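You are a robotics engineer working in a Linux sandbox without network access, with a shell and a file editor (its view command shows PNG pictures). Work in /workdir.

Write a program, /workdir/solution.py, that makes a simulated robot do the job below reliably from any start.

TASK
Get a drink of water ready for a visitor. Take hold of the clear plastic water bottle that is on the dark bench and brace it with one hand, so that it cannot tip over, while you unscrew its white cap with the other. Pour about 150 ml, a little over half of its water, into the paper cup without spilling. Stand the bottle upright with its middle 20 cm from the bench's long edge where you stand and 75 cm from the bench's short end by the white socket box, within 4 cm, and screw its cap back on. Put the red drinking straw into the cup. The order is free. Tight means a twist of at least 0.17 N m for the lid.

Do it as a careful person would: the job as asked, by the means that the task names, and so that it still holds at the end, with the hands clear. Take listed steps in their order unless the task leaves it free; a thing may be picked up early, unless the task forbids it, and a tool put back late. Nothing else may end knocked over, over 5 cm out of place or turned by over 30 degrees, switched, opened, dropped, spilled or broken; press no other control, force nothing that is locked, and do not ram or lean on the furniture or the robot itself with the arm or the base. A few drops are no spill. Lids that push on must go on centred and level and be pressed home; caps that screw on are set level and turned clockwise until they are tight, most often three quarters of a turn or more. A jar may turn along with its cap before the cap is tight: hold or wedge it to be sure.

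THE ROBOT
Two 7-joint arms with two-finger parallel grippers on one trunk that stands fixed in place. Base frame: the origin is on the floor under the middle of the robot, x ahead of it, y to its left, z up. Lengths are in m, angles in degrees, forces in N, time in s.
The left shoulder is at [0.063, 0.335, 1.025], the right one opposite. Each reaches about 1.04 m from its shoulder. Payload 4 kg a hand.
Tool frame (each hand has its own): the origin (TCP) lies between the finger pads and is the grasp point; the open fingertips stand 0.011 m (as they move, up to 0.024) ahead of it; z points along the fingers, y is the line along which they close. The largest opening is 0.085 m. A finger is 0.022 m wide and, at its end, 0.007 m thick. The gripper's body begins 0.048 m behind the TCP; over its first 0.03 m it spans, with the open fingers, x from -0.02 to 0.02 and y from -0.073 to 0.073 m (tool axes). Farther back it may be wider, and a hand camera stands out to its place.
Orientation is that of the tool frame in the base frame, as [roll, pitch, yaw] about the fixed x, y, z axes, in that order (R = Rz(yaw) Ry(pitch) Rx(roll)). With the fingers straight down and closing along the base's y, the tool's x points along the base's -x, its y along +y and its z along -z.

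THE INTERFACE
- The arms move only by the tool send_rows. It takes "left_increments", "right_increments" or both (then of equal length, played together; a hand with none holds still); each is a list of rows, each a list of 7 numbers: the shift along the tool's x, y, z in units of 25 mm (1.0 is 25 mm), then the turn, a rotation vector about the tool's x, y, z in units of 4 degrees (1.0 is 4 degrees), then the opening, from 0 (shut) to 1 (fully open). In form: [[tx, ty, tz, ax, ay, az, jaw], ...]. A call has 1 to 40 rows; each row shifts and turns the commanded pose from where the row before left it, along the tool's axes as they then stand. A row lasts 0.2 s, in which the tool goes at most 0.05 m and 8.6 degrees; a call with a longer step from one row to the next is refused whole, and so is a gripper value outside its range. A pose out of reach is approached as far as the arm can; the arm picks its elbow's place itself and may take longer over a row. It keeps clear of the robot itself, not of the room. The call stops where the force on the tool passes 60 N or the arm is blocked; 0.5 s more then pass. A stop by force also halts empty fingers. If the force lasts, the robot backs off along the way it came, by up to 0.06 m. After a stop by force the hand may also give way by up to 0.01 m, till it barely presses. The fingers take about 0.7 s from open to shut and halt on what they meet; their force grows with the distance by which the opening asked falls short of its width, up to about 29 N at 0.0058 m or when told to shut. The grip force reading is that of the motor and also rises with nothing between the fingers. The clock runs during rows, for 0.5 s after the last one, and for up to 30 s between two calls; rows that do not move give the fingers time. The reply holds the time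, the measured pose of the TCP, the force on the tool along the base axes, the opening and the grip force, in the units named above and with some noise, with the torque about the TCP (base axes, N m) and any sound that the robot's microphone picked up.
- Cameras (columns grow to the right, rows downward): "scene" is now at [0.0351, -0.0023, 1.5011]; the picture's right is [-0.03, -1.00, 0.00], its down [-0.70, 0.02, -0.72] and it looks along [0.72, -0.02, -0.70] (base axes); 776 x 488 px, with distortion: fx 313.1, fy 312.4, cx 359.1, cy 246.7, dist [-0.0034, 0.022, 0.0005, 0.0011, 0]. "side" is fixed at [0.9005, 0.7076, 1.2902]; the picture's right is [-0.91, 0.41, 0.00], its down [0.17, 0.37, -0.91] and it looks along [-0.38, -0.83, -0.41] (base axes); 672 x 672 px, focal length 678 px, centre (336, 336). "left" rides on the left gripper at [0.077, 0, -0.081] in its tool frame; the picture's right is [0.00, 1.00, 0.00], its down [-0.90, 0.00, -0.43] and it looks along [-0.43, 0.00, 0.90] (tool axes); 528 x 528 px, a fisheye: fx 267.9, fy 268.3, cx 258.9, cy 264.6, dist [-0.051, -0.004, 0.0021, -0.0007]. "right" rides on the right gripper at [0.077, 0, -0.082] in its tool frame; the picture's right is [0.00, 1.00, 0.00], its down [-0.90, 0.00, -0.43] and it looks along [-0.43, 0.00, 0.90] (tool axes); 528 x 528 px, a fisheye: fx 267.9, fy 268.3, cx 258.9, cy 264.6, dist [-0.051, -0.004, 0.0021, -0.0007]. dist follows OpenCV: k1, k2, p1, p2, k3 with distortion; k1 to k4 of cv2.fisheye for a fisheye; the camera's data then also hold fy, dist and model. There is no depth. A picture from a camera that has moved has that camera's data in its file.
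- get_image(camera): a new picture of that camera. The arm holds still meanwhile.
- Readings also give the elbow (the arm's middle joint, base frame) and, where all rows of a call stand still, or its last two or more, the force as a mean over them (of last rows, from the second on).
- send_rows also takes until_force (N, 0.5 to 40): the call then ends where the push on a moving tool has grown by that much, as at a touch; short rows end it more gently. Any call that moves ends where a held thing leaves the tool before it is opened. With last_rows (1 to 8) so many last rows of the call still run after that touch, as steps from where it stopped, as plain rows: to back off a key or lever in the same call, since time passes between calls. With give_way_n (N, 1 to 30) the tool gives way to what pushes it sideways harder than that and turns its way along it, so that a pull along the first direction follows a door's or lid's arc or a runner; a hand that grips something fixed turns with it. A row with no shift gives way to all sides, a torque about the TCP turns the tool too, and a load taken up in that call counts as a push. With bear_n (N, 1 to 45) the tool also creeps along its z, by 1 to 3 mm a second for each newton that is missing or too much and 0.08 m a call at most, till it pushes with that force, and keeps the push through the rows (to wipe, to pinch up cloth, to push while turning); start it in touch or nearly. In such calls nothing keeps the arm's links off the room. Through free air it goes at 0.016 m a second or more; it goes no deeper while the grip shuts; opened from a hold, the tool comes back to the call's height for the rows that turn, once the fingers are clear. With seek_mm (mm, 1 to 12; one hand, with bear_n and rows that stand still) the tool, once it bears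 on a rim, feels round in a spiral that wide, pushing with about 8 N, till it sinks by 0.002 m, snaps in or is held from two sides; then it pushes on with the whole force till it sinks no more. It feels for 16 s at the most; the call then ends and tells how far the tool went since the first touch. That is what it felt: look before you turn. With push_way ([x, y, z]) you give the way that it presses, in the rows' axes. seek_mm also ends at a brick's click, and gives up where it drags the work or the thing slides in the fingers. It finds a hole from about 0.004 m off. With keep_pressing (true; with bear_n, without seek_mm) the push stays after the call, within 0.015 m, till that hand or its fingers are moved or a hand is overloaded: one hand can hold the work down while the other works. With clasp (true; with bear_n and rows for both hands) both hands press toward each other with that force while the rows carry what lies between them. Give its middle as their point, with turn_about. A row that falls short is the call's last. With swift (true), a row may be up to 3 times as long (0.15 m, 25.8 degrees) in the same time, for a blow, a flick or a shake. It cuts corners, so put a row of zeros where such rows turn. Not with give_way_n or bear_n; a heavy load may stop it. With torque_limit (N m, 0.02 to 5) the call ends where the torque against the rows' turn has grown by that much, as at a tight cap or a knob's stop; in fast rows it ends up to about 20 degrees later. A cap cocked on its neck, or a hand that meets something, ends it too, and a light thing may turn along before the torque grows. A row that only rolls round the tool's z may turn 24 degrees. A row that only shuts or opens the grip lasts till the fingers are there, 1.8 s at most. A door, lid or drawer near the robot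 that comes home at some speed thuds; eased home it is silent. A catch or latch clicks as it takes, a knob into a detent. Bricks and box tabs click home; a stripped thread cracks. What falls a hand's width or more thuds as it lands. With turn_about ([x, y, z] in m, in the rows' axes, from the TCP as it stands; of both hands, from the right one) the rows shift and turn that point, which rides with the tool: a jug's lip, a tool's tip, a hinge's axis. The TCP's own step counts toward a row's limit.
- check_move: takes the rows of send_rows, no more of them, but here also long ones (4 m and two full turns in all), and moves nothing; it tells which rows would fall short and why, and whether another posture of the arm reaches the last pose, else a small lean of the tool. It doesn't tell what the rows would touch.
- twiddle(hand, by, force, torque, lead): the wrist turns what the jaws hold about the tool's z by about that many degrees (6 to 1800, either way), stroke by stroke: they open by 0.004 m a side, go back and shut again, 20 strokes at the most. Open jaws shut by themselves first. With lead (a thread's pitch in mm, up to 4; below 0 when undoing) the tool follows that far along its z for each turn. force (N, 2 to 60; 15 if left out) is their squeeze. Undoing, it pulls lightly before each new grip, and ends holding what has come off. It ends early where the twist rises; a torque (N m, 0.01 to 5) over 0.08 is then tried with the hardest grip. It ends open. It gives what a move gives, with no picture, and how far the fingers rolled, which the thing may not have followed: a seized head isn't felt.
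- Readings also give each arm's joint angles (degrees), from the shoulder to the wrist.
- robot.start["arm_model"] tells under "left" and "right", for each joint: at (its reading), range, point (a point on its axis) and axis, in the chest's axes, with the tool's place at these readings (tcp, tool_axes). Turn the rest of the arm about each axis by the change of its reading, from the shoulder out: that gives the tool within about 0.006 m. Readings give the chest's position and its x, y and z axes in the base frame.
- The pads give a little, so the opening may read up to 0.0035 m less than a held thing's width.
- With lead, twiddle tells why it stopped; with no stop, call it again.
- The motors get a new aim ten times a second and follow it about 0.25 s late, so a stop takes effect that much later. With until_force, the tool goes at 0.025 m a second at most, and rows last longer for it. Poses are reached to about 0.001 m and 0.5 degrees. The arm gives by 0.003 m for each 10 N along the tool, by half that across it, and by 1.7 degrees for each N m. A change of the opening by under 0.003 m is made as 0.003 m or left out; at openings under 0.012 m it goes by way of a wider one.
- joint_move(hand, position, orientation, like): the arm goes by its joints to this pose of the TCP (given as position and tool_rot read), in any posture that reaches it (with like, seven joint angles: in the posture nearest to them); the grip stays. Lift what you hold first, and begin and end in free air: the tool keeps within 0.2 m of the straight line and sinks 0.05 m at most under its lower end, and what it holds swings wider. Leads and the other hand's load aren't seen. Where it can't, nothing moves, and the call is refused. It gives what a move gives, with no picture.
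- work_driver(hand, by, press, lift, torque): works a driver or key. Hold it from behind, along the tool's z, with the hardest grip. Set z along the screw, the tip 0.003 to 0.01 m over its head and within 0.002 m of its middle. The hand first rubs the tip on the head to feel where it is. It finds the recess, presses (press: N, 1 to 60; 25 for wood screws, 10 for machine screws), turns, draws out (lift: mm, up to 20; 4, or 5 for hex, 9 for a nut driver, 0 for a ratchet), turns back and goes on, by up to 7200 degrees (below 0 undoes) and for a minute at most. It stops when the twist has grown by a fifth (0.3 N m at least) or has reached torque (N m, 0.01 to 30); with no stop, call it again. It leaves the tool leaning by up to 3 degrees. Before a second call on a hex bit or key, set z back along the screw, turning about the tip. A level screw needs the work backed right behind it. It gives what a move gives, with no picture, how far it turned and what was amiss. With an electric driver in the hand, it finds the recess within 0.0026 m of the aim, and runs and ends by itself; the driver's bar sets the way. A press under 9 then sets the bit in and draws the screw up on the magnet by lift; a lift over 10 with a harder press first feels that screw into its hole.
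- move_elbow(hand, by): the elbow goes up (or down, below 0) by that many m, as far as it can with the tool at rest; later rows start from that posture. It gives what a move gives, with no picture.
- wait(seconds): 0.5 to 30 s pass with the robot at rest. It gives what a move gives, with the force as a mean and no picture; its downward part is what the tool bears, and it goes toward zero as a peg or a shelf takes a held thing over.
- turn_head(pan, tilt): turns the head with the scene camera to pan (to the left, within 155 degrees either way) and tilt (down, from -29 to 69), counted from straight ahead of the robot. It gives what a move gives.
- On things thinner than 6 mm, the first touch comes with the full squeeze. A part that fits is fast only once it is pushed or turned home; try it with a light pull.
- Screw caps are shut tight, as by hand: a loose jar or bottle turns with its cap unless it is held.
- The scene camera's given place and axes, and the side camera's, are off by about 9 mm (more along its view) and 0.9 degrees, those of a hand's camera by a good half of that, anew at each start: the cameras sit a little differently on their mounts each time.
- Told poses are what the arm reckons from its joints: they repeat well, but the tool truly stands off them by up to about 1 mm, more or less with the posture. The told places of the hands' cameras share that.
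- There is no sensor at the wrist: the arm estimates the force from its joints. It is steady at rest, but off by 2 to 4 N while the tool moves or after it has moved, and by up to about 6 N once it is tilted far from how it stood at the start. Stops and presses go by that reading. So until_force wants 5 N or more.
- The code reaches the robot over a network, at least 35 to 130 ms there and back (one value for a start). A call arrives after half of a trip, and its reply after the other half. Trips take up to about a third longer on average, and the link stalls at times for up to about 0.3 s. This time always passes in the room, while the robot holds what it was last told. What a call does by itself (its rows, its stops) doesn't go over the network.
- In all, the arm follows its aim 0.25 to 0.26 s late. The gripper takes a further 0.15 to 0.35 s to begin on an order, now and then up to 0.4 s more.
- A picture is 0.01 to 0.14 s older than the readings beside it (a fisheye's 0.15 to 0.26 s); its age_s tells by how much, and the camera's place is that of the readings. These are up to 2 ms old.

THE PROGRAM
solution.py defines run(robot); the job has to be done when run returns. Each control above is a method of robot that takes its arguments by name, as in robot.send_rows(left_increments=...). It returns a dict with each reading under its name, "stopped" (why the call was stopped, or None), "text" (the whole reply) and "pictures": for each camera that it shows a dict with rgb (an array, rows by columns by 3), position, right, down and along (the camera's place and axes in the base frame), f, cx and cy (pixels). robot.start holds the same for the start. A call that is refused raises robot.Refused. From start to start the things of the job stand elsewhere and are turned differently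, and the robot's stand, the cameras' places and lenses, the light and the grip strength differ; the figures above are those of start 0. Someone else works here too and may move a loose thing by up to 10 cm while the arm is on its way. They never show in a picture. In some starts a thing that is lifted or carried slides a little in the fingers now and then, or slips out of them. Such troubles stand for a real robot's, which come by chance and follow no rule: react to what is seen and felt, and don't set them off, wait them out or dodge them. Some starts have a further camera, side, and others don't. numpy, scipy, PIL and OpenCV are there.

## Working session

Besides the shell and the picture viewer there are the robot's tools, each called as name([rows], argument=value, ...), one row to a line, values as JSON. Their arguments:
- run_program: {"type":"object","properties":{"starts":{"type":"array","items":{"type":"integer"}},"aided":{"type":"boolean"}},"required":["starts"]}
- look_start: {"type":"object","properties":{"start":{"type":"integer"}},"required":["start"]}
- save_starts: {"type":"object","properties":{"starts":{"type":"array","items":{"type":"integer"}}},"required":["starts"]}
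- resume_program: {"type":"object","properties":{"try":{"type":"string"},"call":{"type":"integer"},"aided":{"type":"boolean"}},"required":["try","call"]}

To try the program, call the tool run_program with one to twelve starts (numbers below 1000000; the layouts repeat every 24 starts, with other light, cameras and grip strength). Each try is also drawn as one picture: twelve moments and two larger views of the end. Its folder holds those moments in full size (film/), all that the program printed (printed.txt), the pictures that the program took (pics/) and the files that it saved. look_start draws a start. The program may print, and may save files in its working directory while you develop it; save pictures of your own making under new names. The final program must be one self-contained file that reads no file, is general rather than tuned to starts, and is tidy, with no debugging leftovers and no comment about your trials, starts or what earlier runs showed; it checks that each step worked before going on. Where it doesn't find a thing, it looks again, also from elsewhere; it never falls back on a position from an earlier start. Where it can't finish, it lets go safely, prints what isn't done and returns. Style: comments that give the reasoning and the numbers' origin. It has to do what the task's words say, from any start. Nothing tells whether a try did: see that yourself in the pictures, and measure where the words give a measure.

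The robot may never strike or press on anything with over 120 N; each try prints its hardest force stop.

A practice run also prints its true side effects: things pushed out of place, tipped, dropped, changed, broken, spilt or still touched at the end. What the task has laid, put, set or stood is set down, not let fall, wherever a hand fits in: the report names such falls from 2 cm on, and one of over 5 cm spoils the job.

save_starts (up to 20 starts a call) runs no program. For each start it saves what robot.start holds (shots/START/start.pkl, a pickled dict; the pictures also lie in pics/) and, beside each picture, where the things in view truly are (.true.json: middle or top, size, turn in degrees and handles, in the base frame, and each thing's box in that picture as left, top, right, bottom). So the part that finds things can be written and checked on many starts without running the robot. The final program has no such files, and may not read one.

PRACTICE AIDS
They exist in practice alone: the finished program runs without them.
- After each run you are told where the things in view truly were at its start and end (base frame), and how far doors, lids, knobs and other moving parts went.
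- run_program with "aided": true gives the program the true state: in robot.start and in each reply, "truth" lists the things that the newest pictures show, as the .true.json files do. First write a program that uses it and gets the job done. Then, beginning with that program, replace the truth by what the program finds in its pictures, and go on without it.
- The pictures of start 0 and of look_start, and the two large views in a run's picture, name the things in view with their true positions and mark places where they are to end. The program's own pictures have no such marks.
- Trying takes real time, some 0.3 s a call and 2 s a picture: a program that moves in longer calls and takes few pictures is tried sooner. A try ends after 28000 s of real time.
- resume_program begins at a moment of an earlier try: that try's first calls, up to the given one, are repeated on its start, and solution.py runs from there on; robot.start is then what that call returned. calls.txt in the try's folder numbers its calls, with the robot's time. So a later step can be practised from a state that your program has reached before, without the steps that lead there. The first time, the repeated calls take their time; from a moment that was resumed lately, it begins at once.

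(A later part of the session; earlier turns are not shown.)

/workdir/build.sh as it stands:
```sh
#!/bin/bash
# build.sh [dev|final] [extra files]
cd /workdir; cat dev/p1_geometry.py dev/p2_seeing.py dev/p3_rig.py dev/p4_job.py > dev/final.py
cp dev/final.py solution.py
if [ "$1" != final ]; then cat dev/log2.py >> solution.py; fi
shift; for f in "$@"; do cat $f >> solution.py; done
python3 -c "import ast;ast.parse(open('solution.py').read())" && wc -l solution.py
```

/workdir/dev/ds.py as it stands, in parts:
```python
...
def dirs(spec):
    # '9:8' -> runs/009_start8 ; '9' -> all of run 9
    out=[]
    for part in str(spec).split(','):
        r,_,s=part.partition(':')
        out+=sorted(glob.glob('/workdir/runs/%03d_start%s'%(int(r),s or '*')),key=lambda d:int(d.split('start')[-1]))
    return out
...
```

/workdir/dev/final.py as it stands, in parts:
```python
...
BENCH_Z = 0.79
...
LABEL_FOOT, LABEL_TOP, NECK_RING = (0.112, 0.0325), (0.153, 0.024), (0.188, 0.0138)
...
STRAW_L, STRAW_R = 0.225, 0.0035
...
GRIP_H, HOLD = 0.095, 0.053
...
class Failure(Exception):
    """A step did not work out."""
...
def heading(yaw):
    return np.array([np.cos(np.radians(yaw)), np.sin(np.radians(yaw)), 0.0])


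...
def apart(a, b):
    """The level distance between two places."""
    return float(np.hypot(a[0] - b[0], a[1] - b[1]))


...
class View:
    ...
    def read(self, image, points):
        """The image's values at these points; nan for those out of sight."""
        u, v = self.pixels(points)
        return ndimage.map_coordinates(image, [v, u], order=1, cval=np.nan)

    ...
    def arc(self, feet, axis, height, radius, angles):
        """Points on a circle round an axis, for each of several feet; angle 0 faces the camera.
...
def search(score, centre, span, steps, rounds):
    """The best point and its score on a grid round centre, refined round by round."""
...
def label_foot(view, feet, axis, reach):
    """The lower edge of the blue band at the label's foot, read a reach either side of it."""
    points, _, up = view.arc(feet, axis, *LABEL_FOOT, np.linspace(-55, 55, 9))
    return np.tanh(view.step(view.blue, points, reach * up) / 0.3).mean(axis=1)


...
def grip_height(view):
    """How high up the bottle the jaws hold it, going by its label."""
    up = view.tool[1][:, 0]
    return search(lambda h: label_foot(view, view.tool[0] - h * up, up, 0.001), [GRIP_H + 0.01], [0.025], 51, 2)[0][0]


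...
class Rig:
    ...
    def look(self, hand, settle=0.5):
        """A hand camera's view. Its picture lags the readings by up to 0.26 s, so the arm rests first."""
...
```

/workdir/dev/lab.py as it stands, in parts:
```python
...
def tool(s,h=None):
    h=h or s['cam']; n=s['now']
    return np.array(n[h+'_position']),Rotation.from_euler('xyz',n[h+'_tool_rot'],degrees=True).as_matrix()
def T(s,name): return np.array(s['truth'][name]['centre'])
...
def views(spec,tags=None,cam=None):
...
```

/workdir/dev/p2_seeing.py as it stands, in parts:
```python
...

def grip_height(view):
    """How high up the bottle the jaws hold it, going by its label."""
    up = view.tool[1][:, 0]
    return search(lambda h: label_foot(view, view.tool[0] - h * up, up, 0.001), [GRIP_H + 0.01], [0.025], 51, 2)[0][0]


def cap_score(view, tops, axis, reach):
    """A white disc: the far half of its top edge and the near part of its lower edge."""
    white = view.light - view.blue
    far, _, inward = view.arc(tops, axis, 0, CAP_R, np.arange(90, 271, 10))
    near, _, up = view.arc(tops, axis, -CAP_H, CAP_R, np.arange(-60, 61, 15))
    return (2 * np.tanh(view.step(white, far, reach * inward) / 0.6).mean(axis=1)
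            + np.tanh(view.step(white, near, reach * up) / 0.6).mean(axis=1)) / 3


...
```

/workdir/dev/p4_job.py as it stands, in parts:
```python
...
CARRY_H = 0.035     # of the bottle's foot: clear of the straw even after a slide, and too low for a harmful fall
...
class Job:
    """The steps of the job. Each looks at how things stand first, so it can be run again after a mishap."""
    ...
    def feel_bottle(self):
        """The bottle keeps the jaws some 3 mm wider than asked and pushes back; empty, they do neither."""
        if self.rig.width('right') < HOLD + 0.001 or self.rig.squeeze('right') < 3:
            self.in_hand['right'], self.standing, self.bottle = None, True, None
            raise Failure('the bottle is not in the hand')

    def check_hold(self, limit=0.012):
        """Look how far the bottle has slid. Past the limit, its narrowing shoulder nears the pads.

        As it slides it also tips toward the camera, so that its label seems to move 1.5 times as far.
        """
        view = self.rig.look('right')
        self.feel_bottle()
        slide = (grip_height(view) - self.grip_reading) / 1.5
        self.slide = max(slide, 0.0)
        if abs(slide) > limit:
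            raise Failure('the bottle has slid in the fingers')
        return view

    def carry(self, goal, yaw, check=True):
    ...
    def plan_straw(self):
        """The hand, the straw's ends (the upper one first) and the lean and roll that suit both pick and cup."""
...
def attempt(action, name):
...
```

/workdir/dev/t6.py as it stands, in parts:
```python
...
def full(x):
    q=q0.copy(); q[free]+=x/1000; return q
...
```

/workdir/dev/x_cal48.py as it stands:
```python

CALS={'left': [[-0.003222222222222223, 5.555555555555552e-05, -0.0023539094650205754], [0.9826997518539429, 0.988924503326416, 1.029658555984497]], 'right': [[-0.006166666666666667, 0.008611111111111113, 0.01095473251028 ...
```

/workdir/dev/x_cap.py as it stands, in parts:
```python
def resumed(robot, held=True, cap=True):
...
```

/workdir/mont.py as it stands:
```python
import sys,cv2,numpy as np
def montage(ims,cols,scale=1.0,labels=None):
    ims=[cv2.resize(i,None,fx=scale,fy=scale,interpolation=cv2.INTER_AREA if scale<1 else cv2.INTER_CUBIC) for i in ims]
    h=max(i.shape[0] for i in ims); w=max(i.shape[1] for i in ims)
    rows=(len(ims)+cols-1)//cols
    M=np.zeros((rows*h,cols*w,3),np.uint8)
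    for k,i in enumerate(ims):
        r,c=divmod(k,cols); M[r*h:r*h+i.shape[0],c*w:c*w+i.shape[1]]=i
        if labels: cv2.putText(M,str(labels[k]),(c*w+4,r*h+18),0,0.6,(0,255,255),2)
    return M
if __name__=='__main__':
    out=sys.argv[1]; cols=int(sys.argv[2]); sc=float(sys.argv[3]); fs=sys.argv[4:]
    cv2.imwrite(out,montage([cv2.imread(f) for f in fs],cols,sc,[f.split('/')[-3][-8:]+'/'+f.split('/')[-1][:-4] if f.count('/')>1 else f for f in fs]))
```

```bash
cd /workdir && python3 dev/troubles.py 29; cat > dev/t37.py <<'EOF'
exec(open('/workdir/dev/lab.py').read())
ref=None
for s,v in views(sys.argv[1],'close_on_bottle check_hold','right'):
    if s['now']['right_grip_width']>0.07: continue
    g=grip_height(v); p,R=tool(s); c=R.T@(T(s,'water bottle')-p) if 'water bottle' in s['fresh'] else np.full(3,np.nan)
    if s['tag'].startswith('close_on'): ref=g,c
    print(s['id'],s['tag'][:40],'read %.1f'%(1000*(g-ref[0])/1.5),'true',np.round(1000*(c-ref[1]),1),'tilt',s['truth']['water bottle']['tilt'],'F',s['now']['right_grasp_force'])
EOF
python3 dev/t37.py 29:25; grep -A3 "pic .* put_straw" runs/029_start25/log.txt | grep -E "find_cup|pic" | cut -c1-100; grep "####" runs/029_start25/log.txt
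```

```text
029_start24 
029_start25 bottle SLID #16 check_hold<carry<come_to_cup<pour d=[-21   0   1] tilt 5; bottle SLID #20 check_hold<carry<come_to_cup<pour d=[-6  0 -1] tilt 2; bottle SLID #22 check_hold<carry<come_to_cup<pour d=[-7 -1  0] tilt 4
029_start26 
029_start27 
029_start32 
029_start39 bottle SLID #8 check_hold<carry<brace_bottle<open_bottle d=[-35   0   3] tilt 1; bottle SLID #23 check_hold<carry<come_to_cup<pour d=[-7  0 -1] tilt 2
29:25#7 close_on_bottle<take_bottle<brace_bottle read 0.0 true [0. 0. 0.] tilt 0 F 11.2
29:25#8 check_hold<carry<brace_bottle<open_bottl read -0.2 true [-0.9  0.  -0.2] tilt 0 F 11.0
29:25#9 check_hold<carry<brace_bottle<open_bottl read 3.8 true [-5.5 -0.1 -1.3] tilt 1 F 11.0
29:25#10 check_hold<carry<brace_bottle<open_bottl read 4.0 true [-4.7 -0.5 -1.1] tilt 1 F 11.5
29:25#11 check_hold<carry<brace_bottle<open_bottl read 3.3 true [-5.2  0.1 -0.7] tilt 1 F 11.0
29:25#13 close_on_bottle<brace_bottle<open_bottle read 0.0 true [0. 0. 0.] tilt 0 F 11.1
29:25#16 check_hold<carry<come_to_cup<pour read 16.2 true [-20.9  -0.4   0.5] tilt 5 F 11.1
29:25#18 close_on_bottle<recover read 0.0 true [0. 0. 0.] tilt 0 F 11.1
29:25#19 check_hold<carry<come_to_cup<pour read 0.4 true [-0.4 -0.1  0. ] tilt 0 F 10.4
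29:25#20 check_hold<carry<come_to_cup<pour read 5.1 true [-6.1  0.  -0.6] tilt 2 F 11.0
29:25#21 check_hold<come_to_cup<pour read 5.1 true [-6.   0.  -0.6] tilt 2 F 10.7
29:25#22 check_hold<carry<come_to_cup<pour read 11.1 true [-12.8  -0.6  -1. ] tilt 4 F 10.5
29:25#23 check_hold<come_to_cup<pour read 10.9 true [-12.7  -0.5  -0.9] tilt 4 F 11.1
29:25#25 close_on_bottle<recover read 0.0 true [0. 0. 0.] tilt 0 F 11.4
29:25#26 check_hold<carry<come_to_cup<pour read 0.2 true [-0.3 -0.1 -0.6] tilt 0 F 11.4
29:25#27 check_hold<come_to_cup<pour read 0.2 true [-0.3 -0.1 -0.6] tilt 0 F 10.9
29:25#28 check_hold<carry<come_to_cup<pour read 0.0 true [-0.8 -0.2 -0.4] tilt 0 F 11.3
29:25#29 check_hold<come_to_cup<pour read 0.2 true [-0.8 -0.2 -0.4] tilt 0 F 11.5
29:25#30 check_hold<gauge_cup<pour read 0.7 true [-0.9 -0.3 -0.1] tilt 75 F 12.0
29:25#39 check_hold<gauge_cup<pour read 0.2 true [-0.4  0.3 -0.1] tilt 75 F 11.2
29:25#40 check_hold<carry<brace_bottle<close_bott read 0.0 true [-0.5 -0.3 -0. ] tilt 0 F 11.1
29:25#41 check_hold<carry<brace_bottle<close_bott read 0.0 true [-0.2  0.3 -0.6] tilt 0 F 11.2
29:25#42 check_hold<carry<brace_bottle<close_bott read 0.2 true [-0.2  0.3  0. ] tilt 0 F 11.1
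29:25#43 check_hold<carry<brace_bottle<close_bott read -0.2 true [-0.6  0.6  0. ] tilt 0 F 10.3
29:25#45 close_on_bottle<brace_bottle<close_bottl read 0.0 true [0. 0. 0.] tilt 0 F 11.0
29:25#49 check_hold<carry<stand_bottle read 4.0 true [-2.5  0.1 -1.8] tilt 1 F 10.8
29:25#50 check_hold<carry<stand_bottle read 4.7 true [-3.  -0.1 -2.3] tilt 1 F 10.4
29:25#51 check_hold<carry<stand_bottle read 4.0 true [-2.5 -0.5 -1.7] tilt 1 F 10.6
202 pic 53 left put_straw tle[0.856, 0.097, 0.89]/0 cup[0.784, -0.327, 0.846]/0 raw[0.76, 0.087, 0.7
205 pic 54 right put_straw tle[0.856, 0.097, 0.89]/0 cup[0.784, -0.327, 0.846]/0 raw[0.76, 0.087, 0.
      > find_cup (([ 0.7863, -0.3252]), np.float32(0.7013722))
211 pic 56 left put_straw tle[0.856, 0.097, 0.89]/0 cup[0.784, -0.327, 0.846]/0 raw[0.76, 0.087, 0.7
214 pic 57 left put_straw tle[0.856, 0.097, 0.89]/0 cup[0.784, -0.327, 0.846]/0 raw[0.76, 0.087, 0.7
      > find_cup (([ 0.7822, -0.3252]), np.float32(0.26173228))
222 pic 60 left put_straw tle[0.856, 0.097, 0.89]/0 cup[0.784, -0.327, 0.846]/0 raw[0.76, 0.087, 0.7
225 pic 61 right put_straw tle[0.856, 0.097, 0.89]/0 cup[0.784, -0.327, 0.846]/0 raw[0.76, 0.087, 0.
      > find_cup (([ 0.7854, -0.3248]), np.float32(0.71482044))
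226 405.8 joint l pick_straw [0.6329, 0.1389, 1.1157] q [7, 39, 2, 42, -26, 96, -98] F [-1.2, 2.1, 1
227 406.5 send_ l pick_straw [0.6329, 0.1391, 1.1161] q [7, 39, 2, 42, -26, 96, -98] F [-1.2, 2.1, 1
266 pic 65 right put_straw tle[0.856, 0.097, 0.89]/0 cup[0.784, -0.327, 0.846]/0 raw[0.758, -0.309, 
#### bottle belief [-0.1     0.0014]
#### cup belief [-0.0753  0.0658]
#### straw belief [-0.0042 -0.0999  0.    ]
#### cup belief [-0.003  -0.0699]
```

```bash
cd /workdir && python3 - <<'EOF'
import sys,re; sys.path.insert(0,'dev')
from ds import *
for d in dirs('16,17,20,29'):
    z=[(float(re.search(r', ([\d.]+)\] q',l).group(1))-0.885,l.split()[0]) for l in open(d+'/log.txt') if ' r carry ' in l and 'send_' in l]
    if max(z)[0]>0.05: print(d,[(round(a,3),b) for a,b in z if a>0.05])
EOF
sed -n '/^ 2[0-9] /,/^ 4[5-9] /p' runs/029_start39/log.txt | sed -e 's/q \[.*\] F/F/' | cut -c1-170 | head -48; python3 dev/ds.py 29:39 4 0.6 6 7 8 9 10 11 12 13
```

```text
/workdir/runs/020_start62 [(0.056, '27'), (0.055, '28')]
/workdir/runs/020_start63 [(0.11, '23'), (0.111, '24'), (0.11, '27'), (0.11, '30'), (0.11, '33'), (0.11, '36')]
/workdir/runs/020_start80 [(0.056, '27'), (0.055, '28')]
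/workdir/runs/020_start87 [(0.11, '23'), (0.111, '24'), (0.109, '27'), (0.11, '30'), (0.111, '33'), (0.111, '36')]
/workdir/runs/029_start25 [(0.052, '64'), (0.051, '65')]
/workdir/runs/029_start39 [(0.11, '26'), (0.11, '27'), (0.055, '30'), (0.056, '31'), (0.11, '40'), (0.11, '41'), (0.113, '44'), (0.113, '47'), (0.115, '50')]
 21 pic 6 right close_on_bottle<take_bottle<brace_bottle<open_bottle tle[0.898, -0.117, 0.89]/0 cup[0.663, -0.096, 0.846]/0 raw[0.71, 0.137, 0.793]/90 lid[0.898, -0.117, 
      > find_bottle (([ 0.8979, -0.1178]), np.float32(0.8854281))
 22 41.1 send_ r close_on_bottle [0.8981, -0.1177, 0.8852] F [2.4, -1.2, -1.3] w 0.0851 0.1 
 23 43.1 send_ r close_on_bottle [0.8978, -0.1177, 0.8853] F [1.6, -1.8, 0.7] w 0.0573 12.5 
 25 pic 7 right close_on_bottle<take_bottle<brace_bottle<open_bottle tle[0.899, -0.117, 0.891]/0 cup[0.663, -0.096, 0.846]/0 raw[0.71, 0.137, 0.793]/90 lid[0.899, -0.117,
      > grip_height 0.09299999999999999
 26 47.1 send_ r carry [0.8973, -0.1179, 0.9945] F [3.0, 0.5, -6.5] w 0.0564 9.6 
 27 48.8 send_ r carry [0.8319, -0.1718, 0.9952] F [3.2, 0.5, -5.0] w 0.0564 9.9 
 29 pic 8 right check_hold<carry<brace_bottle<open_bottle tle[0.836, -0.169, 0.966]/1 cup[0.663, -0.096, 0.846]/0 raw[0.71, 0.137, 0.793]/90 lid[0.835, -0.17, 1.064]/1
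      > grip_height 0.123
 30 51.9 send_ r carry [0.8327, -0.1719, 0.9396] F [1.1, -0.5, -5.0] w 0.0564 9.6 
 31 53.8 send_ r carry [0.8119, -0.2209, 0.9406] F [4.8, -2.8, -5.3] w 0.0564 10.1 
 32 56.4 send_ r set_down [0.8128, -0.2216, 0.9201] F [4.5, -0.5, -3.2] w 0.0564 9.8 stopped in row 10 (right hand): the force on the tool changed by as much as was asked
 33 57.6 send_ r set_down [0.812, -0.2214, 0.9201] F [4.6, 0.7, -2.2] w 0.0851 0.1 
 35 pic 9 right close_on_bottle<recover tle[0.816, -0.221, 0.89]/0 cup[0.663, -0.096, 0.846]/0 raw[0.71, 0.137, 0.793]/90 lid[0.816, -0.221, 0.988]/0
      > find_bottle (([ 0.8158, -0.2211]), np.float32(0.8331758))
 36 60.2 send_ r close_on_bottle [0.8159, -0.2214, 0.8848] F [4.9, -0.9, -1.7] w 0.0851 0.0 
 37 62.2 send_ r close_on_bottle [0.8157, -0.2213, 0.8853] F [4.9, -1.1, -2.1] w 0.0564 9.0 
 39 pic 10 right close_on_bottle<recover tle[0.817, -0.221, 0.891]/0 cup[0.663, -0.096, 0.846]/0 raw[0.71, 0.137, 0.793]/90 lid[0.817, -0.221, 0.989]/0
      > grip_height 0.09333333333333332
 40 66.2 send_ r carry [0.8158, -0.2216, 0.9946] F [2.3, -0.3, -4.6] w 0.0564 10.4 
 41 68.4 send_ r carry [0.7857, -0.0749, 0.9949] F [4.8, -2.2, -5.1] w 0.0564 9.6 
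 43 pic 11 right check_hold<carry<brace_bottle<open_bottle tle[0.787, -0.075, 0.997]/2 cup[0.663, -0.096, 0.846]/0 raw[0.71, 0.137, 0.793]/90 lid[0.783, -0.076, 1.095]/2
      > grip_height 0.09833333333333333
 44 72.0 send_ r carry [0.7485, 0.0706, 0.9979] F [3.1, -2.5, -6.3] w 0.0564 9.2 
 46 pic 12 right check_hold<carry<brace_bottle<open_bottle tle[0.75, 0.07, 1.0]/2 cup[0.663, -0.096, 0.846]/0 raw[0.71, 0.137, 0.793]/90 lid[0.746, 0.069, 1.098]/2
```

View /workdir/v/a.png

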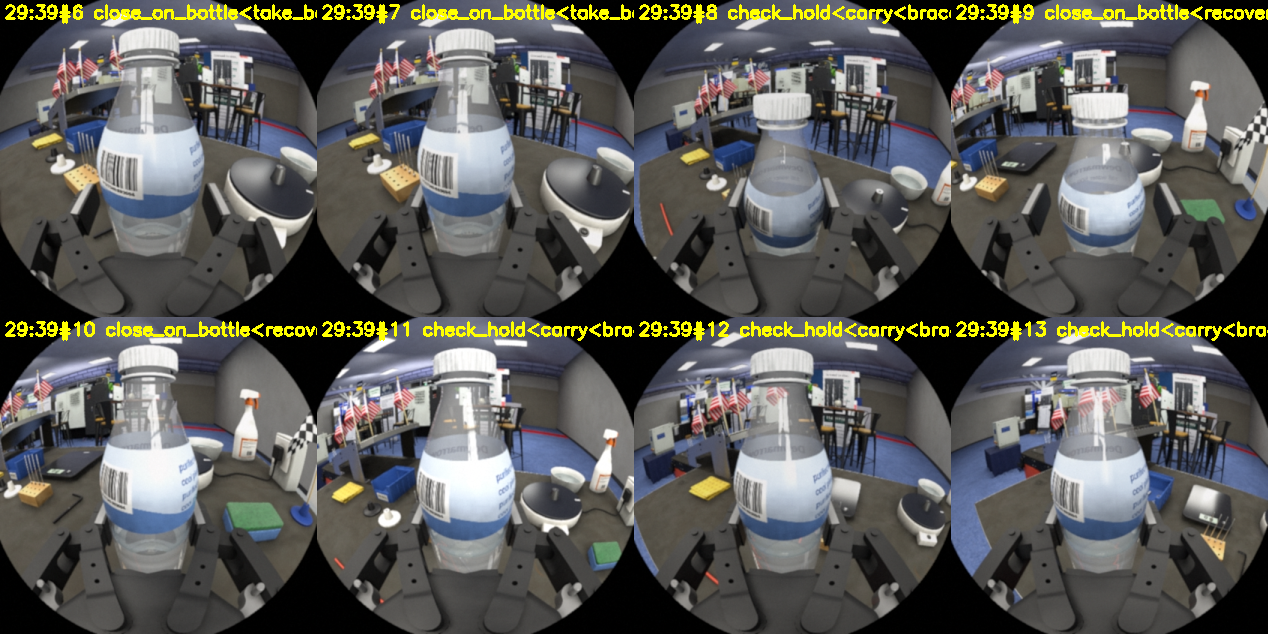

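```bash
cd /workdir && cat > dev/t38.py <<'EOF'
exec(open('/workdir/dev/lab.py').read())
Q=[]
for s,v in views('16,17,29','close_on_bottle check_hold','right'):
    if s['now']['right_grip_width']>0.07: continue
    up=v.tool[1][:,0]
    h,q=search(lambda h: label_foot(v, v.tool[0]-h*up, up, 0.001), [GRIP_H+0.01],[0.025],51,2)
    # what the score would be with the true edge out of range
    q2=search(lambda h: label_foot(v, v.tool[0]-h*up, up, 0.001), [h[0]-0.03],[0.022],51,2)[1]
    Q.append((q,q2,h[0],s['id']))
Q.sort(); print(len(Q),[(round(float(a),2),round(c,3),d) for a,b,c,d in Q[:8]]); print('off-edge max',sorted([round(float(x[1]),2) for x in Q])[-5:])
class R0: start={}
rng=np.random.default_rng(1); ok={}
for k in range(150):
    job=Job(R0); job.edge=rng.choice([0.61,0.66]); job.end=-0.6
    job.cup=np.array([job.edge+rng.uniform(0.03,0.24),rng.uniform(-0.42,-0.08)]); job.bottle=np.array([job.edge+0.2,0.15])
    a=rng.uniform(0,180); c=np.array([job.edge+rng.uniform(0.02,0.2),rng.uniform(-0.3,0.3),BENCH_Z+STRAW_R])
    job.straw=np.array([c-STRAW_L/2*heading(a),c+STRAW_L/2*heading(a)])
    line=np.linspace(*job.straw,20)
    if min(apart(p,job.cup) for p in line)<0.04 or min(apart(p,job.bottle) for p in line)<0.04: continue
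    try: r=job.plan_straw()[0]
    except Failure: r='none'
    ok.setdefault(r,[]).append((round(a),round(c[0],2),round(c[1],2)))
print({k:len(v) for k,v in ok.items()}); print([tuple(map(float,x)) for x in ok.get('none',[])][:30])
EOF
python3 dev/t38.py
```

```text
531 [(0.48, np.float64(0.116), '29:25#16'), (0.49, np.float64(0.123), '29:39#8'), (0.56, np.float64(0.09), '17:48#9'), (0.56, np.float64(0.089), '17:48#8'), (0.56, np.float64(0.09), '17:48#7'), (0.58, np.float64(0.091), '16:22#11'), (0.58, np.float64(0.088), '17:48#11'), (0.59, np.float64(0.09), '17:51#36')]
off-edge max [0.62, 0.63, 0.64, 0.66, 0.67]
{'left': 74, 'right': 36, 'none': 15}
[(153.0, 0.79, -0.14), (11.0, 0.83, -0.2), (53.0, 0.77, 0.02), (97.0, 0.82, 0.02), (116.0, 0.85, -0.09), (104.0, 0.85, -0.03), (117.0, 0.79, -0.26), (52.0, 0.8, 0.28), (85.0, 0.84, -0.22), (79.0, 0.79, -0.0), (42.0, 0.76, -0.01), (39.0, 0.74, -0.07), (94.0, 0.83, -0.04), (70.0, 0.78, -0.12), (134.0, 0.85, -0.3)]
```

```bash
cd /workdir && cat > dev/t39.py <<'EOF'
exec(open('/workdir/dev/lab.py').read())
def band(v,feet,up):
    pts=v.arc(feet,up,LABEL_FOOT[0]+0.003,LABEL_FOOT[1],np.linspace(-55,55,9))[0]
    return np.nan_to_num(v.read(v.blue,pts)).min(axis=1)
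Q=[]
for s,v in views('16,17,29','close_on_bottle check_hold','right'):
    if s['now']['right_grip_width']>0.07: continue
    up=v.tool[1][:,0]; f=lambda h: label_foot(v, v.tool[0]-h*up, up, 0.001)
    h,q=search(f, [GRIP_H+0.01],[0.025],51,2)
    h2,q2=search(f, [h[0]-0.04],[0.018],51,2)
    Q.append((q,band(v,v.tool[0]-h[None]*up,up)[0],q2,band(v,v.tool[0]-h2[None]*up,up)[0],h[0]-h2[0]))
Q=np.array(Q); print(np.percentile(Q,[0,1,10,50,90,99,100],axis=0))
EOF
python3 dev/t39.py
```

```text
[[ 0.4808 -0.6244  0.0818 -0.9242  0.0218]
 [ 0.5782 -0.1042  0.1145 -0.7337  0.0225]
 [ 0.6231 -0.0096  0.1655 -0.518   0.0242]
 [ 0.6795  0.0053  0.2614 -0.0905  0.033 ]
 [ 0.7541  0.0167  0.4016  0.0005  0.0556]
 [ 0.8511  0.055   0.6136  0.0845  0.0582]
 [ 0.9116  0.1286  0.6662  0.1068  0.0587]]
```

```bash
cd /workdir && sed -i 's/np.linspace(-55,55,9))\[0\]/np.linspace(-35,35,9))[0]/; s/\.min(axis=1)/.mean(axis=1)/' dev/t39.py && python3 dev/t39.py
```

```text
[[ 0.4808  0.3542  0.0818 -0.1298  0.0218]
 [ 0.5782  0.4489  0.1145 -0.0905  0.0225]
 [ 0.6231  0.5382  0.1655 -0.0025  0.0242]
 [ 0.6795  0.5571  0.2614  0.121   0.033 ]
 [ 0.7541  0.5728  0.4016  0.326   0.0556]
 [ 0.8511  0.5817  0.6136  0.4526  0.0582]
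 [ 0.9116  0.5883  0.6662  0.4817  0.0587]]
```

```bash
cd /workdir && python3 - <<'EOF'
p='dev/p2_seeing.py'; s=open(p).read()
a=s.index("def grip_height(view):"); b=s.index("def cap_score")
s=s[:a]+'''def grip_height(view):
    """How high up the bottle the jaws hold it, going by the label's foot, and how blue the band there is."""
    p, up = view.tool[0], view.tool[1][:, 0]
    height = search(lambda h: label_foot(view, p - h * up, up, 0.001), [GRIP_H + 0.01], [0.025], 51, 2)[0][0]
    band = view.arc(p[None], up, LABEL_FOOT[0] + 0.003 - height, LABEL_FOOT[1], np.linspace(-35, 35, 9))[0]
    return height, view.read(view.blue, band).mean()


'''+s[b:]
open(p,'w').write(s)
p='dev/p4_job.py'; s=open(p).read()
old=s[s.index("        As it slides it also tips toward the camera"):s.index("            raise Failure('the bottle has slid in the fingers')")]
new='''        As it slides it also tips toward the camera, so that its label seems to move 1.5 times as far.
        After a long slide the blue band is hidden by the hand, and what is found instead is much paler.
        """
        view = self.rig.look('right')
        self.feel_bottle()
        (height, blue), (first_height, first_blue) = grip_height(view), self.grip_reading
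        slide = (height - first_height) / 1.5 if blue > 0.7 * first_blue else CARRY_H
        self.slide = max(slide, 0.0)
        if abs(slide) > limit:
'''
s=s.replace(old,new); open(p,'w').write(s)
EOF
cat > dev/x_right.py <<'EOF'
def _run(robot):
    job=resumed(robot,False,False); rig=job.rig; job.bottle=np.array([0.859,0.156])
    pi=Job.plan_insertion
    Job.plan_insertion=lambda self,hand,*a: pi(self,hand,*a) if hand=='right' else None
    for k in range(3):
        if attempt(job.put_straw,'straw'): break
        attempt(job.recover,'recovering')
EOF
./build.sh dev dev/x_cal48.py dev/x_cap.py dev/x_right.py; grep -n "pic .* stand_bottle" runs/017_start48/log.txt | cut -c1-60
```

```text
1290 solution.py
172:149 pic 39 right stand_bottle tle[0.859, 0.156, 0.89]/0 
```

resume_program(try="017_start48", call=149, aided=true)

```text
start 48: the program ran to its end; ended at 342 s after 34 calls; force stops 0; side effects: none; picture: runs/030_start48/film.png
truly, at the start (base frame, m): water bottle middle [0.845, -0.024, 0.89], turned -137.0 degrees; paper cup middle [0.771, -0.191, 0.846], turned -167.0 degrees; demo bench top [1.04, 0.09, 0.79], turned -90.0 degrees; drinking straw middle [0.76, 0.137, 0.793], turned 0.0 degrees
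truly, at the end (base frame, m): water bottle middle [0.859, 0.156, 0.89], turned -105.0 degrees; paper cup middle [0.771, -0.191, 0.846], turned -167.0 degrees; demo bench top [1.04, 0.09, 0.79], turned -90.0 degrees; drinking straw middle [0.76, 0.137, 0.793], turned 0.0 degrees; lid middle [0.859, 0.156, 0.989], turned 156.0 degrees; locating pin middle [0.998, 0.107, 0.845], turned -90.0 degrees; pin block middle [0.98, 0.08, 0.803], turned -90.0 degrees; locating pin middle [0.998, 0.089, 0.845], turned -90.0 degrees; locating pin middle [0.998, 0.071, 0.845], turned -90.0 degrees; locating pin middle [0.998, 0.053, 0.845], turned -90.0 degrees; flag desk stand middle [0.975, 0.21, 0.806], turned -90.0 degrees
truly, parts that move: kitchen scale tare button slides from 0 (shut) to 2 (open) mm: -0 at the start, -0 to -0 on the way, -0 at the end
While straw: the cup is not where it was.
While straw: the right hand did not get where it was sent (stopped in row 13 (left hand): the arm was blocked (hand on the other arm); the commanded pose is now the measured one).
While straw: the right hand did not get where it was sent (stopped in row 8 (right hand): the arm was blocked (hand on the other arm); the commanded pose is now the measured one).
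While recovering: the left hand did not get where it was sent (out of reach).
```

```bash
cd /workdir && grep -E "find_cup|held_straw|REFUSED|insert_straw|watch|put_straw" runs/030_start48/log.txt | sed -e 's/ F .*//' | cut -c1-130 | head -30; python3 dev/ds.py 30:48 4 0.6 0 1 2 3 4 5 6 7
```

```text
  2 pic 0 left put_straw tle[0.859, 0.156, 0.89]/0 cup[0.771, -0.191, 0.846]/0 raw[0.76, 0.137, 0.793]/90 lid[0.859, 0.156, 0.989]
  3 291.4 send_ l put_straw [0.711, 0.0931, 1.1344] q [-11, 31, -17, 88, -81, 44, 110]
  5 pic 1 left put_straw tle[0.859, 0.156, 0.89]/0 cup[0.771, -0.191, 0.846]/0 raw[0.76, 0.137, 0.793]/90 lid[0.859, 0.156, 0.989]
      > find_cup (([ 0.8868, -0.3094]), np.float32(0.012619397))
  9 pic 2 left hunt<put_straw tle[0.859, 0.156, 0.89]/0 cup[0.771, -0.191, 0.846]/0 raw[0.76, 0.137, 0.793]/90 lid[0.859, 0.156, 0
 11 pic 3 right hunt<put_straw tle[0.859, 0.156, 0.89]/0 cup[0.771, -0.191, 0.846]/0 raw[0.76, 0.137, 0.793]/90 lid[0.859, 0.156, 
      > find_cup (([ 0.7669, -0.1869]), np.float32(0.7148488))
      > find_cup (([ 0.7691, -0.1909]), np.float32(0.6163005))
      > find_cup (([ 0.7667, -0.1871]), np.float32(0.7148313))
      > find_cup (([ 0.7693, -0.1911]), np.float32(0.6168257))
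      > find_cup (([ 0.7667, -0.1871]), np.float32(0.7148313))
      > find_cup (([ 0.7693, -0.1911]), np.float32(0.6168257))
 13 pic 4 left put_straw tle[0.859, 0.156, 0.89]/0 cup[0.771, -0.191, 0.846]/0 raw[0.76, 0.137, 0.793]/90 lid[0.859, 0.156, 0.989]
 14 309.5 send_ l put_straw [0.7149, 0.0837, 1.1287] q [-3, 30, -6, 89, -86, 46, 112]
 16 pic 5 left put_straw tle[0.859, 0.156, 0.89]/0 cup[0.771, -0.191, 0.846]/0 raw[0.76, 0.137, 0.793]/90 lid[0.859, 0.156, 0.989]
      > find_cup (([ 0.7736, -0.1882]), np.float32(0.73121536))
   REFUSED joint_move was refused (it found no way there; nothing moved)
 21 pic 6 right pick_straw<put_straw tle[0.859, 0.156, 0.89]/0 cup[0.771, -0.191, 0.846]/0 raw[0.76, 0.137, 0.793]/90 lid[0.859, 0
 26 pic 7 left put_straw tle[0.859, 0.156, 0.89]/0 cup[0.771, -0.191, 0.846]/0 raw[0.76, 0.137, 0.793]/90 lid[0.859, 0.156, 0.989]
 28 333.6 send_ l put_straw [0.72, 0.0866, 1.1304] q [-6, 31, -11, 88, -84, 43, 111]
 30 pic 8 left put_straw tle[0.859, 0.156, 0.89]/0 cup[0.771, -0.191, 0.846]/0 raw[0.76, 0.137, 0.793]/90 lid[0.859, 0.156, 0.989]
      > find_cup (([ 0.7733, -0.188 ]), np.float32(0.40100408))
   REFUSED joint_move was refused (it found no way there; nothing moved)
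```

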